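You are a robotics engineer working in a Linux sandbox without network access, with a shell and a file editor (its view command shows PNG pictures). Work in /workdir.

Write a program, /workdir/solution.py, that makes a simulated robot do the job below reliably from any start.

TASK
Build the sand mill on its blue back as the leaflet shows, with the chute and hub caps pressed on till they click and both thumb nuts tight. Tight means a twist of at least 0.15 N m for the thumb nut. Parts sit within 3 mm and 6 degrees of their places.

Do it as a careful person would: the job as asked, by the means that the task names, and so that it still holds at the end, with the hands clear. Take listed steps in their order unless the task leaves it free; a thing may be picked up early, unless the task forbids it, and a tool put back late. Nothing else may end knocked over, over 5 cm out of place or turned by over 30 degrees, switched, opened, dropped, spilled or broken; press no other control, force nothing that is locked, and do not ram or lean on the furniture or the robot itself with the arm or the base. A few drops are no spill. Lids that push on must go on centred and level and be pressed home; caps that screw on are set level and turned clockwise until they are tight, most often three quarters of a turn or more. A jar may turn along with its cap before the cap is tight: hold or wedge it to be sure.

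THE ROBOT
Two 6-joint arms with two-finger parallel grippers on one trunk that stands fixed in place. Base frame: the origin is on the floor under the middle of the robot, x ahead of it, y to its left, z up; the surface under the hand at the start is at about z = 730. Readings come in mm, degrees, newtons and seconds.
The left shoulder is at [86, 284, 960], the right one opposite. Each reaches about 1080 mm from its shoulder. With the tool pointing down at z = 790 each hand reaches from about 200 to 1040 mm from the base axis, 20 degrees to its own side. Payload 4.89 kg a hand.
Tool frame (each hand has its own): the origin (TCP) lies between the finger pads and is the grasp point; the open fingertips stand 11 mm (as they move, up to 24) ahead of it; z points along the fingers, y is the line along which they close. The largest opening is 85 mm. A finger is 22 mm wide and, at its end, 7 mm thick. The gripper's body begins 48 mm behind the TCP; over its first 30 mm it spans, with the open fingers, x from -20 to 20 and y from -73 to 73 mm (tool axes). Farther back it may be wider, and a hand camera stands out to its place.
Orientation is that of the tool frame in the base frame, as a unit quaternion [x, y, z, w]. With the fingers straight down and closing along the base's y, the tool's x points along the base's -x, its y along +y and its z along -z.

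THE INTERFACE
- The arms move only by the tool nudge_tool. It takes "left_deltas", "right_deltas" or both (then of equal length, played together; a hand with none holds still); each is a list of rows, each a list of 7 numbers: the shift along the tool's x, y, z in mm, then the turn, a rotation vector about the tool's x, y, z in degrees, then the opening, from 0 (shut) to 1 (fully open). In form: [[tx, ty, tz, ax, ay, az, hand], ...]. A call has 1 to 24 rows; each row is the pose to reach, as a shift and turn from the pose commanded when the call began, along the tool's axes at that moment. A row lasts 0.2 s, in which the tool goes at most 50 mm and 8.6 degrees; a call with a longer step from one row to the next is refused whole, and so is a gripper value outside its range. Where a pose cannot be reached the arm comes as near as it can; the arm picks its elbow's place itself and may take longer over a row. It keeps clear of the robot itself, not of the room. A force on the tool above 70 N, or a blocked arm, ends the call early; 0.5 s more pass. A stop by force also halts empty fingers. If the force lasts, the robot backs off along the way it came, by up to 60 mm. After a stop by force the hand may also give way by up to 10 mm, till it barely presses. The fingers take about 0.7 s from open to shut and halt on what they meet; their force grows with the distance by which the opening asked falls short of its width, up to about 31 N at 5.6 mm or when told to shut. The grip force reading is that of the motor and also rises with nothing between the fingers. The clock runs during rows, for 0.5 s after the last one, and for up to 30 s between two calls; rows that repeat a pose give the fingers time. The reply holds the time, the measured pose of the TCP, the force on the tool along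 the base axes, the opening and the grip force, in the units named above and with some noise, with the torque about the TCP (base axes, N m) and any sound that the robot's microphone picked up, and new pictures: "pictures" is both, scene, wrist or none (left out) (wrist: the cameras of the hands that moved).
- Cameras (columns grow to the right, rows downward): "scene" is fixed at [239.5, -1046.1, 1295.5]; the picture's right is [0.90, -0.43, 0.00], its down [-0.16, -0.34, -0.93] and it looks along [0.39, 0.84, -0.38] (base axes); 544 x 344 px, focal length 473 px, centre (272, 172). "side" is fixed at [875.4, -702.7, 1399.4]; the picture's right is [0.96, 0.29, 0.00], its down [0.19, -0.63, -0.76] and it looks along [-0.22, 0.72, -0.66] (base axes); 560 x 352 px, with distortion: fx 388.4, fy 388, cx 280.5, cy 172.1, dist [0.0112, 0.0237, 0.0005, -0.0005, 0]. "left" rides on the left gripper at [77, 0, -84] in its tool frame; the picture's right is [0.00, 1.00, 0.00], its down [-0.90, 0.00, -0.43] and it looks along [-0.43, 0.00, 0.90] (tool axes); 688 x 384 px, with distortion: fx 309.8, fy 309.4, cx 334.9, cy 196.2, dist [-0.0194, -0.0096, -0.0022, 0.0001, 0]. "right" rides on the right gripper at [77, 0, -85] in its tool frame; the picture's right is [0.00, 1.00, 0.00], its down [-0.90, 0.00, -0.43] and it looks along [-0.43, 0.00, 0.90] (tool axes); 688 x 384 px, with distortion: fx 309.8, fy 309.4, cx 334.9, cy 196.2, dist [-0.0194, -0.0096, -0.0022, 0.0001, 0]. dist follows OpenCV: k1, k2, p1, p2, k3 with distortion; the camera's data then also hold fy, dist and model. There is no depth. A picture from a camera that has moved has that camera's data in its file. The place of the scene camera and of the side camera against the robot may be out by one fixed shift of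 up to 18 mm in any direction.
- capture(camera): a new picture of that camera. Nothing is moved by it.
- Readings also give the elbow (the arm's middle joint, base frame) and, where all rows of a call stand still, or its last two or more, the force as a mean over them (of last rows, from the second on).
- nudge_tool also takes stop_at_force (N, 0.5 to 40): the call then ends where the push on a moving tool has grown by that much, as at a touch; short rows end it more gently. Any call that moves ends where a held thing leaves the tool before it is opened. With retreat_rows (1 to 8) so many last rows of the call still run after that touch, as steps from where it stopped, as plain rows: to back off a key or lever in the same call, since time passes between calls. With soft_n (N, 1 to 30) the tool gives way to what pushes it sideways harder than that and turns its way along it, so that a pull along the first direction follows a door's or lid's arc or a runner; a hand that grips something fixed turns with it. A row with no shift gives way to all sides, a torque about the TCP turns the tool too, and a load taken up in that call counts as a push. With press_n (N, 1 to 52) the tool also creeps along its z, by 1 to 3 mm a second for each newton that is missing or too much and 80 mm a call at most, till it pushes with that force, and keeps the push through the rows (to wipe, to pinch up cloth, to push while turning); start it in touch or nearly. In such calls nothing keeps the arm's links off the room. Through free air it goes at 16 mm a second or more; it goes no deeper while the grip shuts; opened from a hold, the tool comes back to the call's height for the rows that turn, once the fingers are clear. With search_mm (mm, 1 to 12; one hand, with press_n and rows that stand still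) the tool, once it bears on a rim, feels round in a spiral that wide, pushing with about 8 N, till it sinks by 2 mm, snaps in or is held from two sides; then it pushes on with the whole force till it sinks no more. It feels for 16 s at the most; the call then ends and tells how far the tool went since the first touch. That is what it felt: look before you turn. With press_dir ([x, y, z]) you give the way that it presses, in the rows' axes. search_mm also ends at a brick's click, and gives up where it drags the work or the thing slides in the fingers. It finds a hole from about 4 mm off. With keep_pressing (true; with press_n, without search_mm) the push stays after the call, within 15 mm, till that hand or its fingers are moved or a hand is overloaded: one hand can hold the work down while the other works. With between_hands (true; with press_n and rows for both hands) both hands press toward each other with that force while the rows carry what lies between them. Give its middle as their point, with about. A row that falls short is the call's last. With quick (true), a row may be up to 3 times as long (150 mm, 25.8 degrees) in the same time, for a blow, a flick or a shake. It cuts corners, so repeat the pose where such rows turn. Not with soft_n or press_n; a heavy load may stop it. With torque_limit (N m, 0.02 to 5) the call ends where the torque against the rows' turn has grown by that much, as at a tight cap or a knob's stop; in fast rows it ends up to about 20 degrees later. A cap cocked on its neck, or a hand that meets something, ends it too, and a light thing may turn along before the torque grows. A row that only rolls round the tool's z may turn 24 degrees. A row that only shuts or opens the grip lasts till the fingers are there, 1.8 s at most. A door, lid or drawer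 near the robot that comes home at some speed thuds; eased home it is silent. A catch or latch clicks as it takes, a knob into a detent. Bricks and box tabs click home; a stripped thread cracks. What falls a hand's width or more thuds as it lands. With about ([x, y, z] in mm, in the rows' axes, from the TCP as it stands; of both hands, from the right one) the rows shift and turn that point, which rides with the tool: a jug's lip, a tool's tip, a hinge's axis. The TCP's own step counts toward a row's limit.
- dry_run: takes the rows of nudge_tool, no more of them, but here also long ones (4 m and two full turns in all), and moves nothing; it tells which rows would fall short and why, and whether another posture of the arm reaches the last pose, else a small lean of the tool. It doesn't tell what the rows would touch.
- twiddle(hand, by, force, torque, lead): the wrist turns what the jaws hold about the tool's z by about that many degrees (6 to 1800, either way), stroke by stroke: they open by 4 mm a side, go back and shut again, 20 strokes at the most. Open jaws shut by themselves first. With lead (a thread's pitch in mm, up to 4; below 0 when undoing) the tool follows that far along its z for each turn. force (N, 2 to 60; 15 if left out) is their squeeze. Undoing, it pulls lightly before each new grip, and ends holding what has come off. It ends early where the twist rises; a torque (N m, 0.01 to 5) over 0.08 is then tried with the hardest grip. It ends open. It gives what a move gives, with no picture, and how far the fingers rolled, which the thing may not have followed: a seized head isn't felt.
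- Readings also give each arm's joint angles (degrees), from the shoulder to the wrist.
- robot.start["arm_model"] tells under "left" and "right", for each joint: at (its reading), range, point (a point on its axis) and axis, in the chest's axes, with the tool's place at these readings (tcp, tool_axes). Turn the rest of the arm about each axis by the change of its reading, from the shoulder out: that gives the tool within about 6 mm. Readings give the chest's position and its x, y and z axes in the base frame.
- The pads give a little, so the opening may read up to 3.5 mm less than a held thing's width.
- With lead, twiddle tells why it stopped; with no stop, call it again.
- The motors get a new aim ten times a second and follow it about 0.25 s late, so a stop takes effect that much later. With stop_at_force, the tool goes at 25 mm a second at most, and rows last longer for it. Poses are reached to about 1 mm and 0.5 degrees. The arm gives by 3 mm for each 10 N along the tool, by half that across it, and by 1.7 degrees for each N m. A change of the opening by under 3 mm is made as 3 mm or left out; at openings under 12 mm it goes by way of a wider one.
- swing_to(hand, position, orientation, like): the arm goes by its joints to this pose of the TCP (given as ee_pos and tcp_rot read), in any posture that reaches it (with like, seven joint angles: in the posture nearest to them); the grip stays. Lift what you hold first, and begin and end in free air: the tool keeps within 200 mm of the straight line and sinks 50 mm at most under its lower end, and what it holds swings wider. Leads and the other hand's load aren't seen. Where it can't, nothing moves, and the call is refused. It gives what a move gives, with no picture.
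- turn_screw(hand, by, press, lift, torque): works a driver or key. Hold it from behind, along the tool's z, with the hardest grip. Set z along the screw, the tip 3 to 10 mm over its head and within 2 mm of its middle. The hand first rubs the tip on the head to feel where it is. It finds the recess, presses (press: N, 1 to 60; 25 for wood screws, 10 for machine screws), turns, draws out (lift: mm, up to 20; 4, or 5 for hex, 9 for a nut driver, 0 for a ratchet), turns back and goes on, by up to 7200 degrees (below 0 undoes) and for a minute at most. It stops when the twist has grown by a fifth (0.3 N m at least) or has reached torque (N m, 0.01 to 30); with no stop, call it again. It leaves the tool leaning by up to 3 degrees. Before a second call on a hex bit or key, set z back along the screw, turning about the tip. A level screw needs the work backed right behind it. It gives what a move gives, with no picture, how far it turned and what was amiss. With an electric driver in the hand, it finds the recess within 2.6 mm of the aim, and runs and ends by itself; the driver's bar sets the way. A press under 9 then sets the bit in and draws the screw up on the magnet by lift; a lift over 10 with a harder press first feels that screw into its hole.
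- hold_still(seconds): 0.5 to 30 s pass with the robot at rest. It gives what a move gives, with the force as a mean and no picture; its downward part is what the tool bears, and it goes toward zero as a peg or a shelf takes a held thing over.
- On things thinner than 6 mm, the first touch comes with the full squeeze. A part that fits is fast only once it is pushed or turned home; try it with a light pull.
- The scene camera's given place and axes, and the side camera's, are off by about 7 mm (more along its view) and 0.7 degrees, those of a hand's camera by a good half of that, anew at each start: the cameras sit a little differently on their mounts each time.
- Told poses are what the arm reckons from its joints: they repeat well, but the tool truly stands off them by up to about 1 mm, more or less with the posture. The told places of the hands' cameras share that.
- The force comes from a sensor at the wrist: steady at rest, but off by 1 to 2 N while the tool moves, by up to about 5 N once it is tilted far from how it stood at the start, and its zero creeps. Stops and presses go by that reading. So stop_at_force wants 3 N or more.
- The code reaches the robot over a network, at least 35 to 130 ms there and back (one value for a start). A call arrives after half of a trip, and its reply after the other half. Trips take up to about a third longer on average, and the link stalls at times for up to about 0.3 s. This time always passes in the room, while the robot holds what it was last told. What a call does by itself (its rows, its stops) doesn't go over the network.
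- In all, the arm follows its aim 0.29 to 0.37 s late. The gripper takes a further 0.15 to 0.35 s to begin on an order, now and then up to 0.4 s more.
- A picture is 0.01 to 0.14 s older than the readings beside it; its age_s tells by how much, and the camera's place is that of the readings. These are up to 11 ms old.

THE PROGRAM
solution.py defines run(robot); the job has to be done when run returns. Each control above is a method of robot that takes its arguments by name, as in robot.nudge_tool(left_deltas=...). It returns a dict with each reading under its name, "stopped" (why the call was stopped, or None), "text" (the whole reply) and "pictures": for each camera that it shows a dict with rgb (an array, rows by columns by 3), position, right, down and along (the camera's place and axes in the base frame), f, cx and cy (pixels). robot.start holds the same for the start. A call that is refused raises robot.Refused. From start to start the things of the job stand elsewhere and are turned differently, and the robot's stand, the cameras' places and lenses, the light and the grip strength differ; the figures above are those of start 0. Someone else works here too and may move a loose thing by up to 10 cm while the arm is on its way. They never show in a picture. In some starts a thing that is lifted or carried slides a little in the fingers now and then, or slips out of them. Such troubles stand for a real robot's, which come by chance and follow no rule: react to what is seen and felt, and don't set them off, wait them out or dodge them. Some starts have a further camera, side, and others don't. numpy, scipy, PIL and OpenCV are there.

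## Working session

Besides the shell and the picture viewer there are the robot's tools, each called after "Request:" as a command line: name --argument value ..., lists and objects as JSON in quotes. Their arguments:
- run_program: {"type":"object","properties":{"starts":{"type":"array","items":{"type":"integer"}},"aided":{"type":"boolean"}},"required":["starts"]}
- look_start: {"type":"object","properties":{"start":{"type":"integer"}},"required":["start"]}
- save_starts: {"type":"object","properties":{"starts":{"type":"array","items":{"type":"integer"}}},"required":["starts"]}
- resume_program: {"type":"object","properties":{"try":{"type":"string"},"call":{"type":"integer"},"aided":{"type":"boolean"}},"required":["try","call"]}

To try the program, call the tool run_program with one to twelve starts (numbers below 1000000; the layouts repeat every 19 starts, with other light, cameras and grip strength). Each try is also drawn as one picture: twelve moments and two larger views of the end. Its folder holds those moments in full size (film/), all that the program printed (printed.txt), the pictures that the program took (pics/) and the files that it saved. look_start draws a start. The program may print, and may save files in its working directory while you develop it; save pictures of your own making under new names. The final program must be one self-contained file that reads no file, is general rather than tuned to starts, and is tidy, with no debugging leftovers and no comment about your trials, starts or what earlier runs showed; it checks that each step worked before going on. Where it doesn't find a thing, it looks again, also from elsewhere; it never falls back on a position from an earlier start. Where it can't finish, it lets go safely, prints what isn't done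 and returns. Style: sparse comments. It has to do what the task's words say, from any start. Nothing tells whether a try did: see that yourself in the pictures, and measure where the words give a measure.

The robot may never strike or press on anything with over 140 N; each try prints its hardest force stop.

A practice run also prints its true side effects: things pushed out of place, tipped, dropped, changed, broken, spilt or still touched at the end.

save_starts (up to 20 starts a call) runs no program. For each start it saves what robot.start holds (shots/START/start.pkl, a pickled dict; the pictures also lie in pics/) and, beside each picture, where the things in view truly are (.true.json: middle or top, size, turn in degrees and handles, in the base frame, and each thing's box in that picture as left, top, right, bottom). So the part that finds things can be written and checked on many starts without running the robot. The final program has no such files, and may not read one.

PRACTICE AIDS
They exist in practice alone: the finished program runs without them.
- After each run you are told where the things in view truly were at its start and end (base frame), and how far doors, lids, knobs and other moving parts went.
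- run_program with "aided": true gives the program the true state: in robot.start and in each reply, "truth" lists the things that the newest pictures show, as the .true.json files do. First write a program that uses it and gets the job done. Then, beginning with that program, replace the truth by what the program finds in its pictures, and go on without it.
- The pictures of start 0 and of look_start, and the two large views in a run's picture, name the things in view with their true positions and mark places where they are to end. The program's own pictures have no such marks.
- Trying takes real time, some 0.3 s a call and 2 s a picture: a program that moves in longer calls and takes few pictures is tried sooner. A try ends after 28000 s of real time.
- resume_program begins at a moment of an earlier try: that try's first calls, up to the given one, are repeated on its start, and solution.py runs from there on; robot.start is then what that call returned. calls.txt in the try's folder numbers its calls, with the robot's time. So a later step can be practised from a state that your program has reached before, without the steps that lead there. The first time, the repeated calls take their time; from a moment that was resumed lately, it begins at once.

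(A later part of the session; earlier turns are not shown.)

```bash
cd /workdir && cat src/80_job.py
```

```text
# The job.

TIGHT = .15  # N m
ROLL = 165  # how far the wrist turns to either side
NUT_GRIP = 59.5  # the fingertips' height while they turn a nut, just over the bar's ribs


class Trouble(Exception):
    """A step went wrong."""


class Job:
    def __init__(self, robot):
        self.link = Link(robot)
        self.arms = [Arm(self.link, hand) for hand in HANDS]
        self.bench = self.origin = self.busy = self.goal = None
        self.todo, self.lost, self.doubts = list(STEPS), [], []

    @property
    def back(self):
        return self.bench.back

    # Getting about.

    def engage(self, arm):
        """Gives the arm the table to itself."""
        if self.busy is not arm:
            for other in self.arms:
                if other is not arm:
                    self.travel(other, other.station)
            self.busy = arm
        if not arm.calibrated:
            self.calibrate(arm)

    def travel(self, arm, goal):
        """Goes up and across to the goal, or to the lowest safe height over it."""
        load = arm.load
        start, end = overhead(arm.aim, load), overhead(goal, load)
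        if start[2, 3] > arm.aim[2, 3] + 2:
            self.expect(arm, arm.move(start, 25))
        way = [overhead(pose, load) for pose in arm.line(arm.aim, end)]
        if goal is not arm.station and self.leaflet_gap(way, load) < min(20, self.leaflet_gap([start, end], load) - 3):
            self.travel(arm, arm.station)
            way = [overhead(pose, load) for pose in arm.line(arm.aim, end)]
        self.expect(arm, arm.follow(way))

    def leaflet_gap(self, poses, load):
        behind = box(0, 200, -210, 210, 0, 297)
        return min([behind.gap(carry(inv(leaflet.pose) @ pose, load)).min()
                    for leaflet in (self.bench.loose('leaflet') if self.bench else []) for pose in poses] + [np.inf])

    def expect(self, arm, stopped=None):
        if arm.held and arm.opening < HOLDS[arm.held.kind].width - 4:
            part, arm.held = arm.held, None
            self.bench.forget(part)
            self.lost.append(carry(arm.pose @ part.pose, part.shape.centre))
            raise Trouble(f'the {part.kind} slipped out of the hand')
        if stopped:
            raise Trouble(f'the {arm.hand} arm was stopped: {stopped}')

    def lower(self, arm, goal, stride=5.):
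        """A gentle move that has to meet nothing."""
        self.expect(arm, arm.move(goal, stride, rest=2, stop_at_force=5))

    # Looking.

    def view(self, arm, target, distance, heading=0, lean=0):
        pose = arm.viewpoint(target, distance, heading, lean)
        if pose is None:
            return []
        if not arm.held:
            arm.preset(85)
        self.travel(arm, pose)
        return [arm.look()]

    def find_back(self):
        def looks():
            shots = self.link.robot.start['pictures']
            yield [arm.look() for arm in self.arms] + [Picture(shots[name]) for name in shots if name not in HANDS]
            for angle in (0, 25, -25, 50):
                target = carry(turn(z=angle), [750, 0, TABLE])
                arm = self.nearest(target)
                yield self.view(arm, target, 450)
                self.travel(arm, arm.station)
        for pictures in looks():
            found = [f for p in pictures for f in seek([p], 'back', 'blue', lambda point: [TABLE], [])]
            score, back = max(found, key=lambda f: f[0], default=(0, None))
            if score > .85:
                self.bench, self.origin = Bench(back), flat(*back.pose[:3, 3], bearing(back.centre))
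                for arm, aside in zip(self.arms, (290, -290)):
                    facing = arm.facing(carry(self.origin, [0, aside, 0]))
                    arm.station = flat(*arm.chain.base[:2], TABLE + 250, facing) @ shift(x=540) @ DOWN
                return
        raise Trouble('the blue back was not found')

    def nearest(self, point):
        return min(self.arms, key=lambda arm: arm.distance(point))

    def fit_back(self, pictures):
        return support(self.bench.fit_mill(pictures, {self.back: level(self.back)}, WIDE)['mill'], 60)

    def follow_back(self, arm, pictures):
        """Brings the back's pose up to date, and looks for it farther round if it has been moved."""
        back, last = self.back, self.back.pose
        if pictures and self.fit_back(pictures) > .65:
            return
        poses = [shift(x, y) @ last @ turn(z=yaw) for x in range(-120, 121, 30) for y in range(-120, 121, 30)
                 for yaw in (range(-45, 46, 15) if self.bench.built('axle') or arm.calibrated else (0, 180))]
        for distance, heading in ((280, 0), (380, 0), (320, 60), (320, -60)):
            pictures, back.pose = self.view(arm, last[:3, 3], distance, heading), last
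            if not pictures:
                continue
            if arm.calibrated and self.fit_back(pictures) > .7:
                return
            if best_pose(pictures, back, [last] + poses, self.bench.scenery) > .7 and self.fit_back(pictures) > .55:
                return
        back.pose = last
        raise Trouble('the blue back is not to be seen')

    def calibrate(self, arm):
        """Finds how the camera sits on the hand, from several views of the back."""
        for _ in range(3):
            self.follow_back(arm, [])
            target = carry(self.back.pose, [0, 0, PLATE])
            pictures = [arm.look()] + [picture for heading, lean in ((80, 0), (0, 20), (-80, 0))
                                       for picture in self.view(arm, target, 190, heading, lean)]
            traces = refine(pictures, {self.back: level(self.back, 5)}, self.bench.scenery, ((16, 8), (12, 6)) + WIDE,
                            mount=freedom([4, 4, 10, .5, .5, .5]))[self.back]
            if len(pictures) > 2 and min(support([trace]) for trace in traces) > .6:
                arm.mount, arm.calibrated = pictures[0].mount, True
                self.bench.views += pictures
                return
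        raise Trouble(f'the {arm.hand} camera could not be calibrated')

    def survey(self, places):
        """Takes stock from views of places (ahead, aside, distance) round where the back lay at first."""
        pictures = []
        for ahead, aside, distance in places:
            target = carry(self.origin, [ahead, aside, 0])
            arm = self.nearest(carry(self.origin, [0, np.sign(aside) * 290, 0]))
            self.engage(arm)
            pictures += self.view(arm, target, distance)
        self.bench.views += pictures
        self.bench.take_stock(pictures)

    def search(self, wanted):
        """Looks round, first where things were lost, until what is wanted has turned up."""
        while self.lost and not wanted():
            ahead, aside, _ = carry(inv(self.origin), self.lost.pop())
            self.survey([(ahead, np.clip(aside, -350, 350), distance) for distance in (340, 250)])
        self.lost = []
        sides = (1, -1) if self.busy is self.arms[0] else (-1, 1)
        for places in (((0, 290, 330), (0, 120, 380)), ((-70, 320, 250), (60, 320, 250)),
                       ((120, 330, 380), (-60, 130, 250), (40, 130, 280))):
            for side in sides:
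                if wanted():
                    return
                self.survey([(ahead, side * aside, distance) for ahead, aside, distance in places])

    # Taking a part.

    def choose(self, parts, goals):
        """The best of the parts, the arm for it and its plan; or None."""
        def planning(choice, bound):
            arm, part = choice
            if part.kind == 'stand':
                part = Thing('axle', None, part.pose)
                self.bench.forget(choice[1])
            cost, plan = plan_grip(self.bench, arm, part, goals, bound)
            if part is not choice[1]:
                self.bench.things.append(choice[1])
            return cost, (*choice, plan)
        far = [(arm, part, max(arm.distance(part.centre), arm.distance(goals[0][:3, 3])))
               for arm in self.arms for part in parts]
        return cheapest([(max(distance - 850, 0) / 12 + 2 * (arm is not self.busy), (arm, part))
                         for arm, part, distance in far if distance < 1120], planning, 45)[1]

    def inspect(self, arm, part, tool):
        """Looks at a loose part from above; returns whether it is there."""
        self.engage(arm)
        arm.preset(85)
        self.travel(arm, shift(z=60) @ tool)
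        picture, before = arm.look(), part.centre
        self.bench.take_stock([picture])
        if part in self.bench.things and self.bench.shows(picture, part):
            return True
        if part is self.back:
            self.follow_back(arm, [])
        else:
            self.bench.forget(part)
            self.lost.append(before)
        return False

    def reach_for(self, arm, part, tool, opening):
        """Brings the open fingers down round the part, unless a last look shows that it has moved."""
        self.engage(arm)
        arm.preset(opening)
        self.travel(arm, tool)
        top, planned = carry(part.pose, part.shape.corners)[:, 2].max(), part.pose
        self.lower(arm, shift(z=max(top + 12 - carry(tool, arm.load)[:, 2].min(), 15)) @ tool)
        if not self.bench.shows(arm.look(), part):
            part.pose = planned
            return False
        moved = untwist(inv(planned) @ part.pose)
        if norm(moved[:3]) > 3 or norm(moved[3:]) > 3 and part.kind in ('wheel', *HOLDS.keys() - PERIOD):
            return False
        tool = shift(*part.centre - carry(planned, part.shape.centre)) @ tool
        self.lower(arm, tool)
        return norm(arm.pose[:3, 3] - tool[:3, 3]) < 1.8

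    def take(self, parts, goals, relay=True):
        """Grips one of the parts so that it can be set at one of the goals; returns the arm, grip and goal."""
        for _ in range(8):
            self.search(parts)
            if not parts():
                raise Trouble('the part was not found')
            choice = self.choose(parts(), goals())
            if choice:
                arm, part, (tool, _, _) = choice
                if not self.inspect(arm, part, tool):
                    continue
                choice = self.choose([part], goals())
            if not choice:
                if not relay:
                    raise Trouble('the part cannot be gripped where it lies')
                self.make_way(parts()[0], goals()[0])
                continue
            arm, part, (tool, grip, goal) = choice
            kind = 'axle' if part.kind == 'stand' else part.kind
            if self.reach_for(arm, part, tool, HOLDS[kind].opening):
                self.grasp(arm, part, kind, grip)
                return arm, grip, goal
        raise Trouble('the part is not where it was seen')

    def grasp(self, arm, part, kind, grip):
        arm.grip(0)
        if part.kind == 'stand':
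            self.bench.forget(part)
            self.bench.things.append(Thing('socket', None, part.pose))
            part = Thing('axle', None, part.pose)
            self.bench.things += [part] * arm.holds(kind)
        if not arm.holds(kind):
            arm.grip(HOLDS[kind].opening)
            raise Trouble(f'the {kind} was not gripped')
        if part is not self.back:
            part.home, part.pose, part.hand, arm.held = part.pose, inv(grip), arm.hand, part
            self.expect(arm, arm.rise(20, 8))

    def fit_held(self, arm, picture):
        """Finds how the part lies between the fingers."""
        part, start = arm.held, arm.held.pose
        pads = shift(z=fingertip(arm.opening) - 8)

        def fit(poses, spread, steps):
            edges = best_fit([picture], part, poses, freedom(spread, inv(start) @ pads), [], steps)
            return edges, part.pose
        if part.kind == 'wheel':
            edges, pose = fit([start @ turn(z=yaw) for yaw in range(-24, 25, 8)], [1, .5, .7, .7, 1.5, 3], NEAR)
        elif part.kind in PERIOD:
            edges, pose = fit([start], [1, .5, .7, .7, 1.5, 1.5], NEAR)
        else:
            edges, pose = fit([start], [1.5, 1, 1.5, 2.5, 2.5, 2], WIDE)
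        if edges < (.5 if part.kind == 'axle' else .7):
            slid = [shift(x, 0, z) @ pads @ turn(y=angle) @ inv(pads) @ start
                    for x, z, angle in itertools.product((0, -4, 4), (0, 4, -4, 8), (0, -10, 10))]
            other = fit(slid, [2, .5, 2, .7, 5, 2], NEAR)
            edges, pose = other if other[0] > edges + .15 else (edges, pose)
        part.pose = pose
        return edges

    def let_go(self, arm):
        part, arm.held = arm.held, None
        arm.ease()
        part.pose, part.hand = arm.pose @ part.pose, None
        arm.grip(HOLDS[part.kind].opening)
        self.expect(arm, arm.rise(25))

    def set_down(self, arm, goal):
        self.travel(arm, goal @ inv(arm.held.pose))
        self.fit_held(arm, arm.look())
        tool = goal @ inv(arm.held.pose)
        self.travel(arm, tool)
        arm.move(shift(z=-1) @ tool, 5, stop_at_force=4)
        self.expect(arm)
        self.let_go(arm)

    def put_aside(self, part, towards, avoid=np.zeros((0, 3))):
        goals = free_spots(self.bench, part, towards, avoid)
        if not goals:
            raise Trouble(f'there is no room for the {part.kind}')
        arm, _, goal = self.take(lambda: [part] * (part in self.bench.things), lambda: goals, relay=False)
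        self.set_down(arm, goal)

    def make_way(self, part, goal):
        """Moves a part that cannot go straight to its goal to a handier spot, or else a neighbour that hems it in."""
        skin = carry(part.pose, part.shape.skin)
        gaps = {t: cKDTree(skin).query(carry(t.pose, t.shape.skin))[0].min() for t in self.bench.movable}
        for thing in sorted((t for t in gaps if gaps[t] < 45), key=gaps.get):
            arm = self.nearest(goal[:3, 3] if thing is part else thing.centre)
            goals = free_spots(self.bench, thing, arm, skin)
            if goals and self.choose([thing], goals):
                return self.put_aside(thing, arm, skin)
        raise Trouble(f'the {part.kind} cannot be taken to its place')

    def place_back(self):
        """Slides the back to where the arms reach all its seats."""
        for _ in range(4):
            way, blocking = plan_site(self.bench, self.arms)
            for part in blocking:
                swept = np.vstack([carry(pose, self.back.shape.skin) for pose in way[::2] + way[-1:]])
                self.put_aside(part, self.nearest(part.centre), swept)
            if not way:
                return
            arm, grip, _ = self.take(lambda: [self.back], lambda: way[-1:], relay=False)
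            arm.follow([pose @ grip for pose in way], stop_at_force=12)
            self.back.pose = flat(*(arm.pose @ inv(grip))[:2, 3], TABLE, yaw_of(arm.pose @ inv(grip)))
            arm.grip(HOLDS['back'].opening)
            self.follow_back(arm, self.view(arm, self.back.pose[:3, 3], 260))
            if norm(untwist(inv(way[-1]) @ self.back.pose)) < 12:
                return

    # Building a part in.

    def target(self, kind, seat):
        """Where the seat is; the caps go by the bar, which has some play."""
        if kind == 'cap':
            return self.bench.built('bar')[0].pose @ shift(z=-SLEEVE_TOP) @ seat
        return self.back.pose @ seat

    def line_up(self, arm):
        """Fits the mill and the held part to one picture; returns whether both are seen."""
        part, picture, last = arm.held, arm.look(), self.back.pose
        pads = inv(part.pose) @ shift(z=fingertip(arm.opening) - 8)
        free = {self.back: freedom([2, 2, 0, 0, 0, 1]), part: freedom([1, .5, .5, .5, 1.5, 1.5], pads)}
        traces = self.bench.fit_mill([picture], free)
        if support(traces[part]) < (.5 if part.kind == 'axle' else .65):
            self.fit_held(arm, picture)
        if support(traces['mill'], 40) > .6:
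            return True
        self.back.pose = last
        return self.fit_back([picture]) > .65

    def insert(self, arm, seat):
        """Lowers the held part onto its seat; returns the seat as the part is turned on it."""
        part = arm.held
        tool = self.target(part.kind, seat) @ inv(part.pose)

        def turned():
            return seat @ turn(z=yaw_of(inv(self.target(part.kind, seat)) @ tool @ part.pose) * (part.kind in PERIOD))

        def over(height):
            return shift(z=height) @ self.target(part.kind, turned()) @ inv(part.pose)

        def standoff():
            return (arm.pose @ part.pose)[2, 3] - self.target(part.kind, seat)[2, 3]

        def seated():
            self.expect(arm)
            if self.line_up(arm):
                error = inv(self.target(part.kind, seat)) @ arm.pose @ part.pose
                return norm(error[:2, 3]) < 2.5 and standoff() < STANDOFF.get(part.kind, 3) and tilt_of(error) < 6

        entry, found = ENTRY[part.kind], False
        for attempt in range(6):
            if not found:
                self.travel(arm, over(entry + 5))
                picture = arm.look()
                self.fit_held(arm, picture)
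                self.follow_back(arm, [picture])
                self.travel(arm, over(entry + 5))
            self.lower(arm, over(entry + 5))
            found = self.line_up(arm)
            if found and norm(arm.pose[:3, 3] - over(entry + 5)[:3, 3]) > 1:
                self.lower(arm, over(entry + 5))
                found = self.line_up(arm)
            if not found:
                continue
            self.link.heard = ''
            self.expect(arm, arm.move(over(entry + 3)))
            heights = np.r_[np.arange(entry + 1, max(entry - 14, -3), -2), np.arange(entry - 16, -3, -4), -3]
            arm.follow([over(height) for height in heights], stop_at_force=5)
            if seated():
                return turned()
            if attempt % 2:
                arm.feel()
                arm.move(shift(z=-3 - standoff()) @ arm.aim, 3, stop_at_force=5)
                if seated():
                    return turned()
            self.expect(arm, arm.rise(entry + 5 - standoff(), 5))
        raise Trouble(f'the {part.kind} did not go onto its seat')

    def clicked(self, arm, forces):
        for force in forces:
            if 'snap' not in self.link.heard and 'click' not in self.link.heard:
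                arm.press(force, rest=5)
        arm.ease()
        return 'snap' in self.link.heard or 'click' in self.link.heard

    def push_home(self, arm, part, tool):
        """Presses on top of the part with the shut fingers."""
        top = carry(part.pose, [0, 0, part.shape.high[2]])
        tool = frame(top - fingertip(0) * tool[:3, 2], tool[:3, :3])
        self.travel(arm, tool)
        arm.grip(0)
        self.lower(arm, shift(z=12) @ tool)
        arm.move(shift(z=-3) @ tool, 3, stop_at_force=5)
        done = self.clicked(arm, (20, 32, 45))
        arm.rise(15)
        return done

    def confirm(self, arm, part):
        """Whether the part is seen on its seat, from one side or another."""
        arm.preset(85)
        for heading in (None, 70, -70):
            if heading:
                pictures = self.view(arm, part.centre, 150, heading)
            else:
                self.travel(arm, shift(z=25) @ arm.aim)
                pictures = [arm.look()]
            if not pictures:
                continue
            self.follow_back(arm, pictures)
            seated = self.back.pose @ part.seat
            poses = spun(seated, part.kind, 8)[:8] if part.kind == 'wheel' else [part.pose]
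            edges = best_fit(pictures, part, poses, freedom([1, 1, 1, 1, 1, 2]), self.bench.scenery)
            error = inv(seated) @ part.pose
            if edges > .6 and norm(error[:2, 3]) < 2.5 and error[2, 3] < 2.5:
                if part.kind in ('wheel', 'bar'):
                    part.seat = part.local
                return True
        return False

    def build_in(self, kind, colour, seat):
        arm = next((arm for arm in self.arms if arm.held), None)
        if not arm:
            arm, _, goal = self.take(lambda: self.bench.supply(kind, colour),
                                     lambda: spun(self.target(kind, seat), kind))
            self.goal = seat @ inv(self.target(kind, seat)) @ goal
        part = arm.held
        seat = self.insert(arm, self.goal)
        home = kind not in ('chute', 'cap') or self.clicked(arm, (14, 22))
        tool = arm.aim
        self.let_go(arm)
        seat = inv(self.back.pose) @ self.target(kind, seat)
        self.bench.seat(part, shift(z=part.pose[2, 3] - TABLE - BAR_TOP) @ seat if kind == 'nut' else seat)
        if not self.confirm(arm, part):
            self.bench.forget(part)
            self.lost.append(part.centre)
            raise Trouble(f'the {kind} is not on its seat')
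        if not home and not self.push_home(arm, part, tool):
            self.doubts.append(f'the {kind} was pressed on, but no click was heard')

    # The thumb nuts.

    def over_nut(self, arm, nut, joint):
        """The upright pose for turning the nut, with the wrist's last joint at that angle."""
        tool = flat(*nut.pose[:2, 3], TABLE + NUT_GRIP + fingertip(26), arm.facing(nut.centre)) @ DOWN
        q = arm.chain.solve(tool)
        return None if q is None else tool @ turn(z=arm.sense * (joint - q[-1]))

    def find_nut(self, arm, nut):
        arm.preset(HOLDS['nut'].opening)
        self.travel(arm, self.over_nut(arm, nut, -ROLL))
        self.follow_back(arm, [arm.look()])
        self.lower(arm, shift(z=18) @ self.over_nut(arm, nut, -ROLL))
        self.bench.fit_mill([arm.look()], {self.back: level(self.back, 1)})
        nut.seat = shift(z=nut.local[2, 3] - nut.seat[2, 3]) @ nut.seat

    def nip_up(self, arm, nut, zero):
        """Turns on in small steps until the nut is tight or the mill turns with it; returns the greatest twist."""
        yaw, twists = yaw_of(self.back.pose), [0]
        while arm.joints[-1] < ROLL + 3 and len(twists) < 14:
            arm.press(11, 5, 2.6, rest=2)
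            twists.append(arm.twist - zero)
            axis = freedom([.7, .7, 0, 0, 0, 6], nut.seat)
            self.bench.fit_mill([arm.look()], {self.back: axis}, ((22, 10), (14, 6)) + WIDE)
            if twists[-1] > TIGHT + .1 or abs(wrap(yaw_of(self.back.pose) - yaw)) > 9:
                break
            if len(twists) > 4 and max(twists) < .06:
                break
        return max(twists)

    def tighten(self, nut):
        able = [arm for arm in self.arms if arm.distance(nut.centre) < 905]
        if not able:
            raise Trouble('the nut is out of reach')
        arm = self.busy if self.busy in able else able[0]
        self.engage(arm)
        self.find_nut(arm, nut)
        free_run = 360 * (nut.seat[2, 3] - BAR_TOP - 1.6)
        for _ in range(14):
            self.lower(arm, self.over_nut(arm, nut, -ROLL), 4)
            zero = arm.twist
            arm.grip(0)
            if not arm.holds('nut'):
                arm.grip(HOLDS['nut'].opening)
                raise Trouble('the nut was not gripped')
            snug = arm.press(8, 2 * ROLL, 23.5 if free_run > 250 else 8, rest=1, torque_limit=.09)
            free_run -= arm.joints[-1] + ROLL
            twist_reached = self.nip_up(arm, nut, zero) if snug else 0
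            arm.ease()
            arm.grip(HOLDS['nut'].opening)
            if twist_reached > TIGHT + .04:
                self.bench.seat(nut, shift(z=BAR_TOP - nut.seat[2, 3]) @ nut.seat)
                self.bench.seat(self.bench.built('bar')[0], shift(z=SLEEVE_TOP))
                self.expect(arm, arm.rise(25))
                return
            self.expect(arm, arm.roll(-ROLL - arm.joints[-1]))
            if snug:
                self.find_nut(arm, nut)
        raise Trouble('the nut did not get tight')

    # The whole.

    def recover(self, put_back):
        """Takes the hands up, after putting back what is held if that is asked for."""
        for arm in self.arms:
            arm.ease()
            self.travel(arm, arm.aim)
            if arm.held and put_back:
                self.set_down(arm, arm.held.home)

    def persist(self, step, *arguments):
        for attempt in itertools.count(1):
            try:
                return step(*arguments)
            except (Trouble, self.link.robot.Refused) as trouble:
                if attempt == 6:
                    raise
                print(f'Trying again: {trouble}.')
            keep = step == self.build_in and any(
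                arm.held and arm.held.kind == arguments[0] and (attempt % 2 or arm.held.kind == 'axle')
                for arm in self.arms)
            with contextlib.suppress(Trouble):
                self.recover(not keep)

    def prepare(self):
        self.persist(self.find_back)
        self.persist(self.survey, [(0, -290, 330), (0, -120, 380), (0, 120, 380), (0, 290, 330)])
        self.persist(self.search, lambda: not self.bench.missing())
        self.persist(self.place_back)

    def build(self):
        while self.todo:
            kind, colour, seat = self.todo[0]
            self.persist(self.build_in, kind, colour, seat)
            if kind == 'nut':
                self.persist(self.tighten, min(self.bench.built('nut'), key=lambda t: norm(t.seat[:3, 3] - seat[:3, 3])))
            self.todo.pop(0)

    def withdraw(self):
        self.recover(True)
        for arm in self.arms:
            arm.preset(85)
            self.travel(arm, arm.station)


def run(robot):
    job = Job(robot)
    try:
        job.prepare()
        job.build()
    except (Trouble, robot.Refused) as trouble:
        print(f'Gave up: {trouble}. Not done: ' + ', '.join(step[0] for step in job.todo) + '.')
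    with contextlib.suppress(Trouble, robot.Refused):
        job.withdraw()
    for doubt in job.doubts:
        print(f'Not sure: {doubt}.')
```

```bash
cd /workdir && cat src/30_fit.py src/35_find.py
```

```text
# Seeing: shapes are fitted to the edges in the hands' pictures.

class Picture:
    def __init__(self, shot, hand=None, tool=None, opening=None):
        self.rgb, self.hand, self.tool, self.opening = shot['rgb'], hand, tool, opening
        axes = Rotation.from_matrix(np.array([shot['right'], shot['down'], shot['along']]).T)
        self.told = frame(shot['position'], axes.as_matrix())
        self.f = np.array([shot['f'], shot.get('fy', shot['f'])])
        self.middle = np.array([shot['cx'], shot['cy']])
        self.dist = np.array(shot.get('dist', np.zeros(5)), float)
        self.size = np.array(self.rgb.shape[1::-1])
        self.mount = np.eye(4)
        self.own, self.masks = [], None
        smooth = cv2.GaussianBlur(self.rgb.astype(np.float32), (0, 0), .6)
        self.slopes = [cv2.Scharr(smooth, -1, *d, scale=1 / 32) for d in ((1, 0), (0, 1))]
        self.grain = max(.7, float(np.median(norm(self.slopes[0][::3, ::3]))))

    @property
    def camera(self):
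        return self.tool @ self.mount if self.hand else self.told

    def sees(self, body):
        """The body's pose in the camera's frame."""
        return inv(self.mount if body.hand else self.camera) @ body.pose

    def project(self, points):
        x, y = (points[..., i] / np.maximum(points[..., 2], 1) for i in (0, 1))
        k1, k2, p1, p2, k3 = self.dist
        r2 = np.minimum(x * x + y * y, 2.5)
        k = 1 + r2 * (k1 + r2 * (k2 + r2 * k3))
        bent = [x * k + 2 * p1 * x * y + p2 * (r2 + 2 * x * x), y * k + p1 * (r2 + 2 * y * y) + 2 * p2 * x * y]
        return np.stack(bent, -1) * self.f + self.middle

    def pixels(self, points):
        return self.project(carry(inv(self.camera), points))

    def inside(self, uv, border=4):
        return ((uv > border) & (uv < self.size - 1 - border)).all(-1)

    def on_level(self, uv, z):
        K = np.array([[self.f[0], 0, self.middle[0]], [0, self.f[1], self.middle[1]], [0, 0, 1]])
        xy = cv2.undistortPoints(np.array(uv, float).reshape(-1, 1, 2), K, self.dist).reshape(-1, 2)
        rays, eye = at_height(xy, 1) @ self.camera[:3, :3].T, self.camera[:3, 3]
        return eye + rays * ((z - eye[2]) / np.minimum(rays[:, 2], -1e-3))[:, None]

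    def sample(self, image, uv):
        grid = uv.reshape(-1, uv.shape[-2], 2).astype(np.float32)
        out = cv2.remap(image, grid, None, cv2.INTER_LINEAR, borderMode=cv2.BORDER_REPLICATE)
        return out.reshape(uv.shape[:-1] + image.shape[2:])


class Trace:
    """The visible edge points of one body in one picture, and the picture's edges near them."""

    def __init__(self, picture, body, others, reach):
        self.picture, self.body = picture, body
        T = picture.sees(body)
        eye = inv(T)[:3, 3]
        points, tangents = body.shape.edges(eye)
        seen = carry(T, points)
        keep = body.shape.bare & (seen[:, 2] > 20) & picture.inside(picture.project(seen))
        keep[keep] = ~body.shape.hides(points[keep], eye, -.12)
        self.unhidden = keep.sum()
        for other in others:
            if other is not body and other.hand in (None, picture.hand) and keep.any():
                back = inv(picture.sees(other))
                margin = (.5 if body.hand else 1.) if other.hand else -.12
                keep[keep] = ~other.shape.hides(carry(back, seen[keep]), back[:3, 3], margin)
        uv = picture.project(seen)
        along = picture.project(carry(T, points + tangents)) - uv
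        keep &= norm(along) > .15 * picture.f[0] / np.maximum(seen[:, 2], 1)
        self.index = np.flatnonzero(keep)
        self.points, self.uv, along = points[keep], uv[keep], along[keep]
        self.weight = np.minimum(norm(along) / 2, 1)
        along = unit(along)
        self.normal = np.c_[-along[:, 1], along[:, 0]]
        self.found, self.strength = np.zeros((0, 3)), np.zeros((0, 3))
        if len(self.uv):
            self.mark_crowded()
            self.search(along, reach)

    def mark_crowded(self):
        """Edges that run close beside another are found less exactly."""
        i, j = cKDTree(self.uv).query_pairs(3.2, output_type='ndarray').T
        apart = abs(((self.uv[i] - self.uv[j]) * self.normal[i]).sum(1))
        close = (apart > .7) & (abs((self.normal[i] * self.normal[j]).sum(1)) > .9)
        self.weight[np.r_[i[close], j[close]]] *= .25

    def search(self, along, reach):
        steps = np.arange(-reach - 1, reach + 1.1, .5)
        grid = (self.uv[:, None, None] + steps[:, None] * self.normal[:, None, None]
                + np.array([-1.2, 0, 1.2])[:, None, None] * along[:, None, None])
        grid = grid.reshape(len(self.uv), -1, 2)
        slope = sum(self.picture.sample(image, grid) * n[:, None, None]
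                    for image, n in zip(self.picture.slopes, self.normal.T))
        g = norm(slope.reshape(len(self.uv), 3, len(steps), 3).mean(1)) / self.picture.grain
        before, here, after = g[:, :-4], g[:, 2:-2], g[:, 4:]
        peaks = np.where((here >= g[:, 1:-3]) & (here > g[:, 3:-1]) & (here > 2), here, 0)
        curve = np.minimum(before - 2 * here + after, -1e-6)
        place = steps[2:-2] + np.clip((before - after) / (2 * curve), -.5, .5)
        best = np.argsort(-peaks, 1)[:, :3]
        self.found = np.take_along_axis(place, best, 1)
        self.strength = np.take_along_axis(peaks, best, 1)

    def misses(self, scale):
        """For each point: pixels from the likeliest edge, that edge's strength, and the point."""
        seen = carry(self.picture.sees(self.body), self.points)
        moved = ((self.picture.project(seen) - self.uv) * self.normal).sum(1)
        off = moved[:, None] - self.found
        best = np.argmax(self.strength ** .7 / (1 + (off / scale) ** 2), 1)[:, None]
        return np.take_along_axis(off, best, 1)[:, 0], np.take_along_axis(self.strength, best, 1)[:, 0], seen

    def equations(self, scale):
        """Misses, weights, and how the misses change as the body or the camera moves."""
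        miss, strength, seen = self.misses(2 * scale)
        weight = self.weight * strength ** 2 / (strength ** 2 + 36) / (1 + (miss / scale) ** 2) ** 2
        n = self.normal * self.picture.f / seen[:, 2:]
        pull = np.c_[n, -(n * seen[:, :2]).sum(1) / seen[:, 2]]
        own = pull @ self.picture.sees(self.body)[:3, :3]
        by_body = np.c_[own, np.radians(np.cross(self.points, own))]
        return miss, weight, by_body, -np.c_[pull, np.radians(np.cross(seen, pull))]

    def hits(self):
        miss, strength, _ = self.misses(1.)
        return (abs(miss) < 1) & (strength > 2.5)


def freedom(spread, about=np.eye(4)):
    """A body's likely errors (3 shifts, 3 turns), given along the axes of a frame within the body."""
    R, p = about[:3, :3], about[:3, 3]
    lever = np.radians(np.cross(p, R.T).T)
    return np.block([[R, lever], [np.zeros((3, 3)), R]]) * np.array(spread, float)


WIDE = ((9, 4), (7, 3), (4, 1.5), (3, 1), (2, .7))
NEAR = ((5, 2), (3, 1), (2, .7))


def refine(pictures, free, scenery=(), steps=NEAR, mount=None):
    """Moves the bodies in `free` (body: its freedom) onto the pictures' edges; returns their traces.

    With `mount`, a freedom too, the camera's place on the hand is fitted as well."""
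    bodies = list(free)
    blocks = [free[b] for b in bodies]
    if mount is not None:
        blocks += [mount] + [freedom([.2] * 3 + [.05] * 3)] * len(pictures)
    x = np.zeros(6 * len(blocks))
    everything = bodies + [b for b in scenery if b not in free]
    for reach, scale in steps:
        traces = [(i, j, Trace(p, b, everything + p.own, reach))
                  for i, b in enumerate(bodies) for j, p in enumerate(pictures)]
        traces = [(i, j, t) for i, j, t in traces if len(t.uv)]
        for _ in range(3):
            H, g = np.eye(len(x)), x.copy()
            for i, j, trace in traces:
                miss, weight, by_body, by_camera = trace.equations(scale)
                used = {i: by_body}
                if bodies[i].base in free:
                    used[bodies.index(bodies[i].base)] = by_body @ freedom([1] * 6, inv(bodies[i].local))
                if mount is not None:
                    used.update({len(bodies): by_camera, len(bodies) + 1 + j: by_camera})
                J = np.hstack([used[k] @ blocks[k] for k in used])
                columns = np.concatenate([np.arange(6 * k, 6 * k + 6) for k in used])
                H[np.ix_(columns, columns)] += J.T @ (J * weight[:, None])
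                g[columns] += J.T @ (weight * miss)
            step = -np.linalg.solve(H, g)
            x += step
            moves = [twist(block @ s) for block, s in zip(blocks, step.reshape(-1, 6))]
            for body, move in zip(bodies, moves):
                body.pose = body.pose @ move
            for picture, move in zip(pictures, moves[len(bodies) + 1:]):
                picture.mount = picture.mount @ moves[len(bodies)]
                picture.tool = picture.tool @ picture.mount @ move @ inv(picture.mount)
    return {b: [t for i, _, t in traces if bodies[i] is b] for b in bodies}


def support(traces, least=12):
    """The share of a body's visible edge points that lie on edges of the pictures."""
    hits = np.concatenate([t.hits() for t in traces] + [np.zeros(0)])
    return hits.sum() / max(len(hits), least)



# Finding: a shape's outline is matched with the patches of its colour.

HUES = {'blue': (208, 240, .28), 'orange': (12, 33, .64), 'yellow': (38, 68, .58), 'red': (-8, 10, .6),
        'green': (112, 155, .4), 'teal': (158, 197, .36), 'pink': (-44, -8, .26), 'purple': (250, 308, .26)}


def colour_masks(picture):
    hsv = cv2.cvtColor(cv2.GaussianBlur(picture.rgb, (0, 0), .8).astype(np.float32) / 255, cv2.COLOR_RGB2HSV)
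    hue, saturation, value = hsv.transpose(2, 0, 1)
    hand = np.zeros(hue.shape, np.uint8)
    for body in picture.own:
        for solid in body.shape.solids[:6]:
            seen = carry(picture.sees(body), solid.skin(6))
            cv2.fillConvexPoly(hand, cv2.convexHull(picture.project(seen[seen[:, 2] > 15]).astype(np.int32)), 1)
    black = cv2.morphologyEx(((value < .22) & (saturation < .45)).astype(np.uint8), cv2.MORPH_OPEN, np.ones((7, 7)))
    hand = cv2.dilate(hand | black & cv2.dilate(hand, np.ones((81, 301))), np.ones((5, 5))) > 0
    masks = {name: ((hue - low) % 360 < high - low) & (saturation > least) & (value > .07)
             for name, (low, high, least) in HUES.items()}
    woody, glare = (hue > 26) & (hue < 64) & (saturation < .58) & ~hand, value > .98
    sure = woody & (saturation > .23) & (hue < 46) & ~glare
    pale = .66 * np.median(np.r_[saturation[sure], .38])
    masks['wood'] = woody & (saturation > np.where(glare, pale / 3, pale))
    masks['wood'] &= value > .55 * np.percentile(np.r_[value[sure], .4], 80)
    masks['grey'] = (saturation < pale) & (value > .1) & ~hand & ~masks['wood']
    whiteness, ground = value * (1 - saturation), (masks['wood'] | masks['grey']).astype(np.float32)
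    around = cv2.blur(whiteness * ground, (121, 121)) / (cv2.blur(ground, (121, 121)) + 1e-3)
    masks['white'] = masks['grey'] & (whiteness > 1.2 * around)
    masks['hand'], masks['glare'] = hand, whiteness > .95
    masks['grey'] &= ~masks['glare']
    return masks


def colours(picture, colour):
    """Where the picture shows the colour, and where it would unless something is in front."""
    if not picture.masks:
        picture.masks = colour_masks(picture)
    masks = picture.masks
    if (colour,) not in masks:
        front = [masks[c] for c in HUES if c != colour and (c != 'blue' or colour in ('grey', 'wood'))]
        front += [masks['white' if colour in HUES else 'glare']]
        masks[colour,] = masks[colour] | ~(np.any(front, 0) | masks['hand'])
    return masks[colour], masks[colour,]


def overlap(picture, thing):
    """Pixel counts within the thing's outline (its colour, in view, all) and round it (its colour, in view)."""
    seen = carry(picture.sees(thing), thing.shape.corners)
    if seen[:, 2].min() < 15:
        return np.zeros(5)
    uv = picture.project(seen)
    halo = int(min(2 + thing.shape.size / 6, 14) * picture.f[0] / seen[:, 2].mean()) + 1
    low = np.clip(uv.min(0) - halo, 0, picture.size).astype(int)
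    high = np.clip(uv.max(0) + halo + 1, 0, picture.size).astype(int)
    if (high - low).min() < 2:
        return np.zeros(5)
    outline = np.zeros((high - low)[::-1], np.uint8)
    for corners in np.split(np.round(4 * (uv - low)).astype(np.int32), thing.shape.splits):
        cv2.fillConvexPoly(outline, cv2.convexHull(corners), 1, shift=2)
    near = cv2.dilate(outline, np.ones((2 * halo + 1,) * 2, np.uint8)) > outline
    shown, open_view = (m[low[1]:high[1], low[0]:high[0]] for m in colours(picture, thing.colour))
    outline = outline > 0
    return np.array([np.count_nonzero(m) for m in (outline & shown, outline & open_view, outline,
                                                   near & shown, near & open_view)])


def likeness(pictures, thing, strict=False):
    counts = np.array([overlap(p, thing) for p in pictures])
    hit, inside, _, spill, around = counts.sum(0)
    return hit / (inside + spill + .1 * counts[:, 2].max() + 10) * (1 - strict * spill / (around + 10))


def climb(pictures, thing, ways, rounds=3):
    """Moves the thing along the ways (pose -> pose, by an amount) for as long as its likeness grows."""
    best, pose = likeness(pictures, thing), thing.pose
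    for size in .5 ** np.arange(rounds):
        for _ in range(8):
            before = best
            for way, amount in itertools.product(ways, (size, -size)):
                thing.pose = way(pose, amount)
                score = likeness(pictures, thing)
                if score > best:
                    best, pose = score, thing.pose
            if best < before + 1e-3:
                break
    thing.pose = pose
    return best


def slides(thing):
    step = 2 + thing.shape.size / 12

    def spin(pose, amount):
        centre = carry(pose, thing.shape.centre)
        return shift(*centre) @ turn(z=amount * np.degrees(step / thing.shape.size)) @ shift(*-centre) @ pose
    return [lambda pose, a: shift(x=a * step) @ pose, lambda pose, a: shift(y=a * step) @ pose, spin]


def level(thing, spread=3., rise=0., tilt=0.):
    """The freedom of a thing that lies on something level."""
    spin = min(np.degrees(spread / thing.shape.size) * 2, 6)
    return freedom([spread, spread, rise, tilt, tilt, spin], inv(thing.pose) @ shift(*thing.centre))


def patches(picture, colour):
    """The middle and the area of each patch of a colour."""
    mask = cv2.morphologyEx(colours(picture, colour)[0].astype(np.uint8), cv2.MORPH_CLOSE, np.ones((3, 3)))
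    _, _, stats, middles = cv2.connectedComponentsWithStats(mask)
    return [(middle, area) for middle, area in zip(middles[1:], stats[1:, cv2.CC_STAT_AREA]) if area > 40]


def resting(shape, rest, spot, yaw):
    """The pose of a shape that rests that way up, with its middle over the spot."""
    return flat(*spot, yaw) @ shift(*-carry(rest, shape.centre)[:2], -carry(rest, shape.corners)[:, 2].min()) @ rest


def best_pose(pictures, thing, poses, scenery, keep=3):
    """Sets the thing where it best matches the pictures, setting out from the poses; returns how well."""
    def score(pose):
        thing.pose = pose
        return likeness(pictures, thing)
    starts, results = [], [(0, 0, poses[0])]
    for value, i in sorted(((score(pose), i) for i, pose in enumerate(poses)), reverse=True):
        if value > .15 and len(starts) < keep and all(
                norm(untwist(inv(pose) @ poses[i])) > 14 + thing.shape.size / 10 or pose[2, 3] != poses[i][2, 3]
                for pose in starts):
            starts.append(poses[i])
    for thing.pose in starts:
        if climb(pictures, thing, slides(thing)) < max(.4, results[0][1] - .15):
            continue
        clearest = sorted(pictures, key=lambda p: -overlap(p, thing)[0])[:2]
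        edges = support(refine(clearest, {thing: level(thing)}, scenery)[thing])
        value = likeness(pictures, thing, strict=True)
        results = sorted(results + [(value + edges / 2, value, thing.pose)], key=lambda r: -r[0])
    thing.pose = results[0][2]
    return results[0][0]


def seek(pictures, kind, colour, floors, scenery, rests=(np.eye(4),)):
    """Things of that kind in the pictures, the likeliest first, each with its score."""
    def possible(spot, picture):
        return norm(spot[:2]) < 1300 and not any(
            b.shape.hides(carry(inv(b.pose), [spot]), inv(picture.sees(b))[:3, 3], 0)[0]
            for b in scenery if b.kind == 'leaflet')
    shape, found, tried = SHAPES[kind], [], []
    blobs = [(area, i, middle) for i, p in enumerate(pictures) for middle, area in patches(p, colour)]
    for area, i, middle in sorted(blobs, key=lambda blob: -blob[0]):
        picture, thing = pictures[i], Thing(kind, colour)
        spot = picture.on_level(middle, TABLE + min(shape.centre[2], 20))[0]
        if not possible(spot, picture) or any(norm(spot[:2] - other[:2]) < 5 + shape.size / 3 for other in tried):
            continue
        thing.pose = resting(shape, rests[0], [*spot[:2], floors(spot)[0]], 0)
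        if not .25 < area / (overlap(picture, thing)[2] + 1) < 4:
            continue
        poses = [resting(shape, rest, [*spot[:2], z], yaw) for rest in rests for z in floors(spot)
                 for yaw in range(0, PERIOD.get(kind, 360) if rest is rests[0] else 360, 15)]
        score = best_pose(pictures, thing, poses, scenery)
        tried.append(spot)
        if score > .5 and possible(thing.centre, picture) and picture.inside(picture.pixels(thing.centre)):
            tried.append(thing.centre)
            found.append((score, thing))
    found.sort(key=lambda f: -f[0])
    return [(score, thing) for i, (score, thing) in enumerate(found)
            if all(norm(thing.centre - other.centre) > shape.size for _, other in found[:i])]


def seek_stands(pictures, tray, scenery):
    """The row of the axles' sockets has the colour of its tray and is found by their round edges."""
    xy = np.stack(np.meshgrid(np.arange(-115., 116), np.arange(-125., 126)), -1)
    points = carry(tray.pose, at_height(xy.reshape(-1, 2), TRAY_FLOOR + SOCKET_TOP))
    votes, views = np.zeros(xy.shape[:2]), np.zeros(xy.shape[:2])
    for picture in pictures:
        uv = picture.pixels(points).reshape(xy.shape)
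        plain = colours(picture, 'grey')[0] & ~picture.masks['white']
        plain = picture.sample(plain.astype(np.float32), uv) * picture.inside(uv) > .5
        plain = cv2.erode(plain.astype(np.uint8), cv2.getStructuringElement(cv2.MORPH_ELLIPSE, (21, 21)))
        grey = cv2.GaussianBlur(np.log(picture.sample(picture.rgb.astype(np.float32), uv).mean(2) + 5), (0, 0), .7)
        slope = np.stack(np.gradient(grey - cv2.GaussianBlur(grey, (0, 0), 2.5))[::-1], -1)
        slope /= norm(slope)[..., None] + .015
        rounds = [np.roll(abs(slope @ out) - abs(slope @ [-out[1], out[0]]),
                          tuple(-np.round(8.8 * out[::-1]).astype(int)), (0, 1)) for out in ring(24)]
        weight = plain * (300 / norm(picture.camera[:3, 3] - points).reshape(plain.shape)) ** 4
        votes += weight * np.mean(rounds, 0)
        views += weight
    votes = cv2.GaussianBlur(votes / (views + .2), (0, 0), .8)
    rows = []
    for angle in np.radians([-2, -1, 0, 1, 2, 88, 89, 90, 91, 92]):
        pitch = np.round(SOCKET_PITCH * np.array([np.cos(angle), np.sin(angle)])).astype(int)
        three = [cv2.warpAffine(votes, np.c_[np.eye(2), k * pitch], votes.shape[::-1]) for k in (-1, 0, 1)]
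        scores = (np.mean(three, 0) + np.min(three, 0)) / 2
        rows.append((scores.max(), xy.reshape(-1, 2)[scores.argmax()], pitch))
    score, middle, pitch = max(rows, key=lambda row: row[0])
    return [(score, Thing('stand', None, tray.pose @ shift(*middle + k * pitch, TRAY_FLOOR))) for k in (-1, 0, 1)]


def best_fit(pictures, thing, poses, free, scenery, steps=NEAR):
    """Fits the thing's edges, setting out from each of the poses; keeps the best fit and returns its support."""
    results = []
    for thing.pose in poses:
        results.append((support(refine(pictures, {thing: free}, scenery, steps)[thing]), thing.pose))
    edges, thing.pose = max(results, key=lambda r: r[0])
    return edges
```

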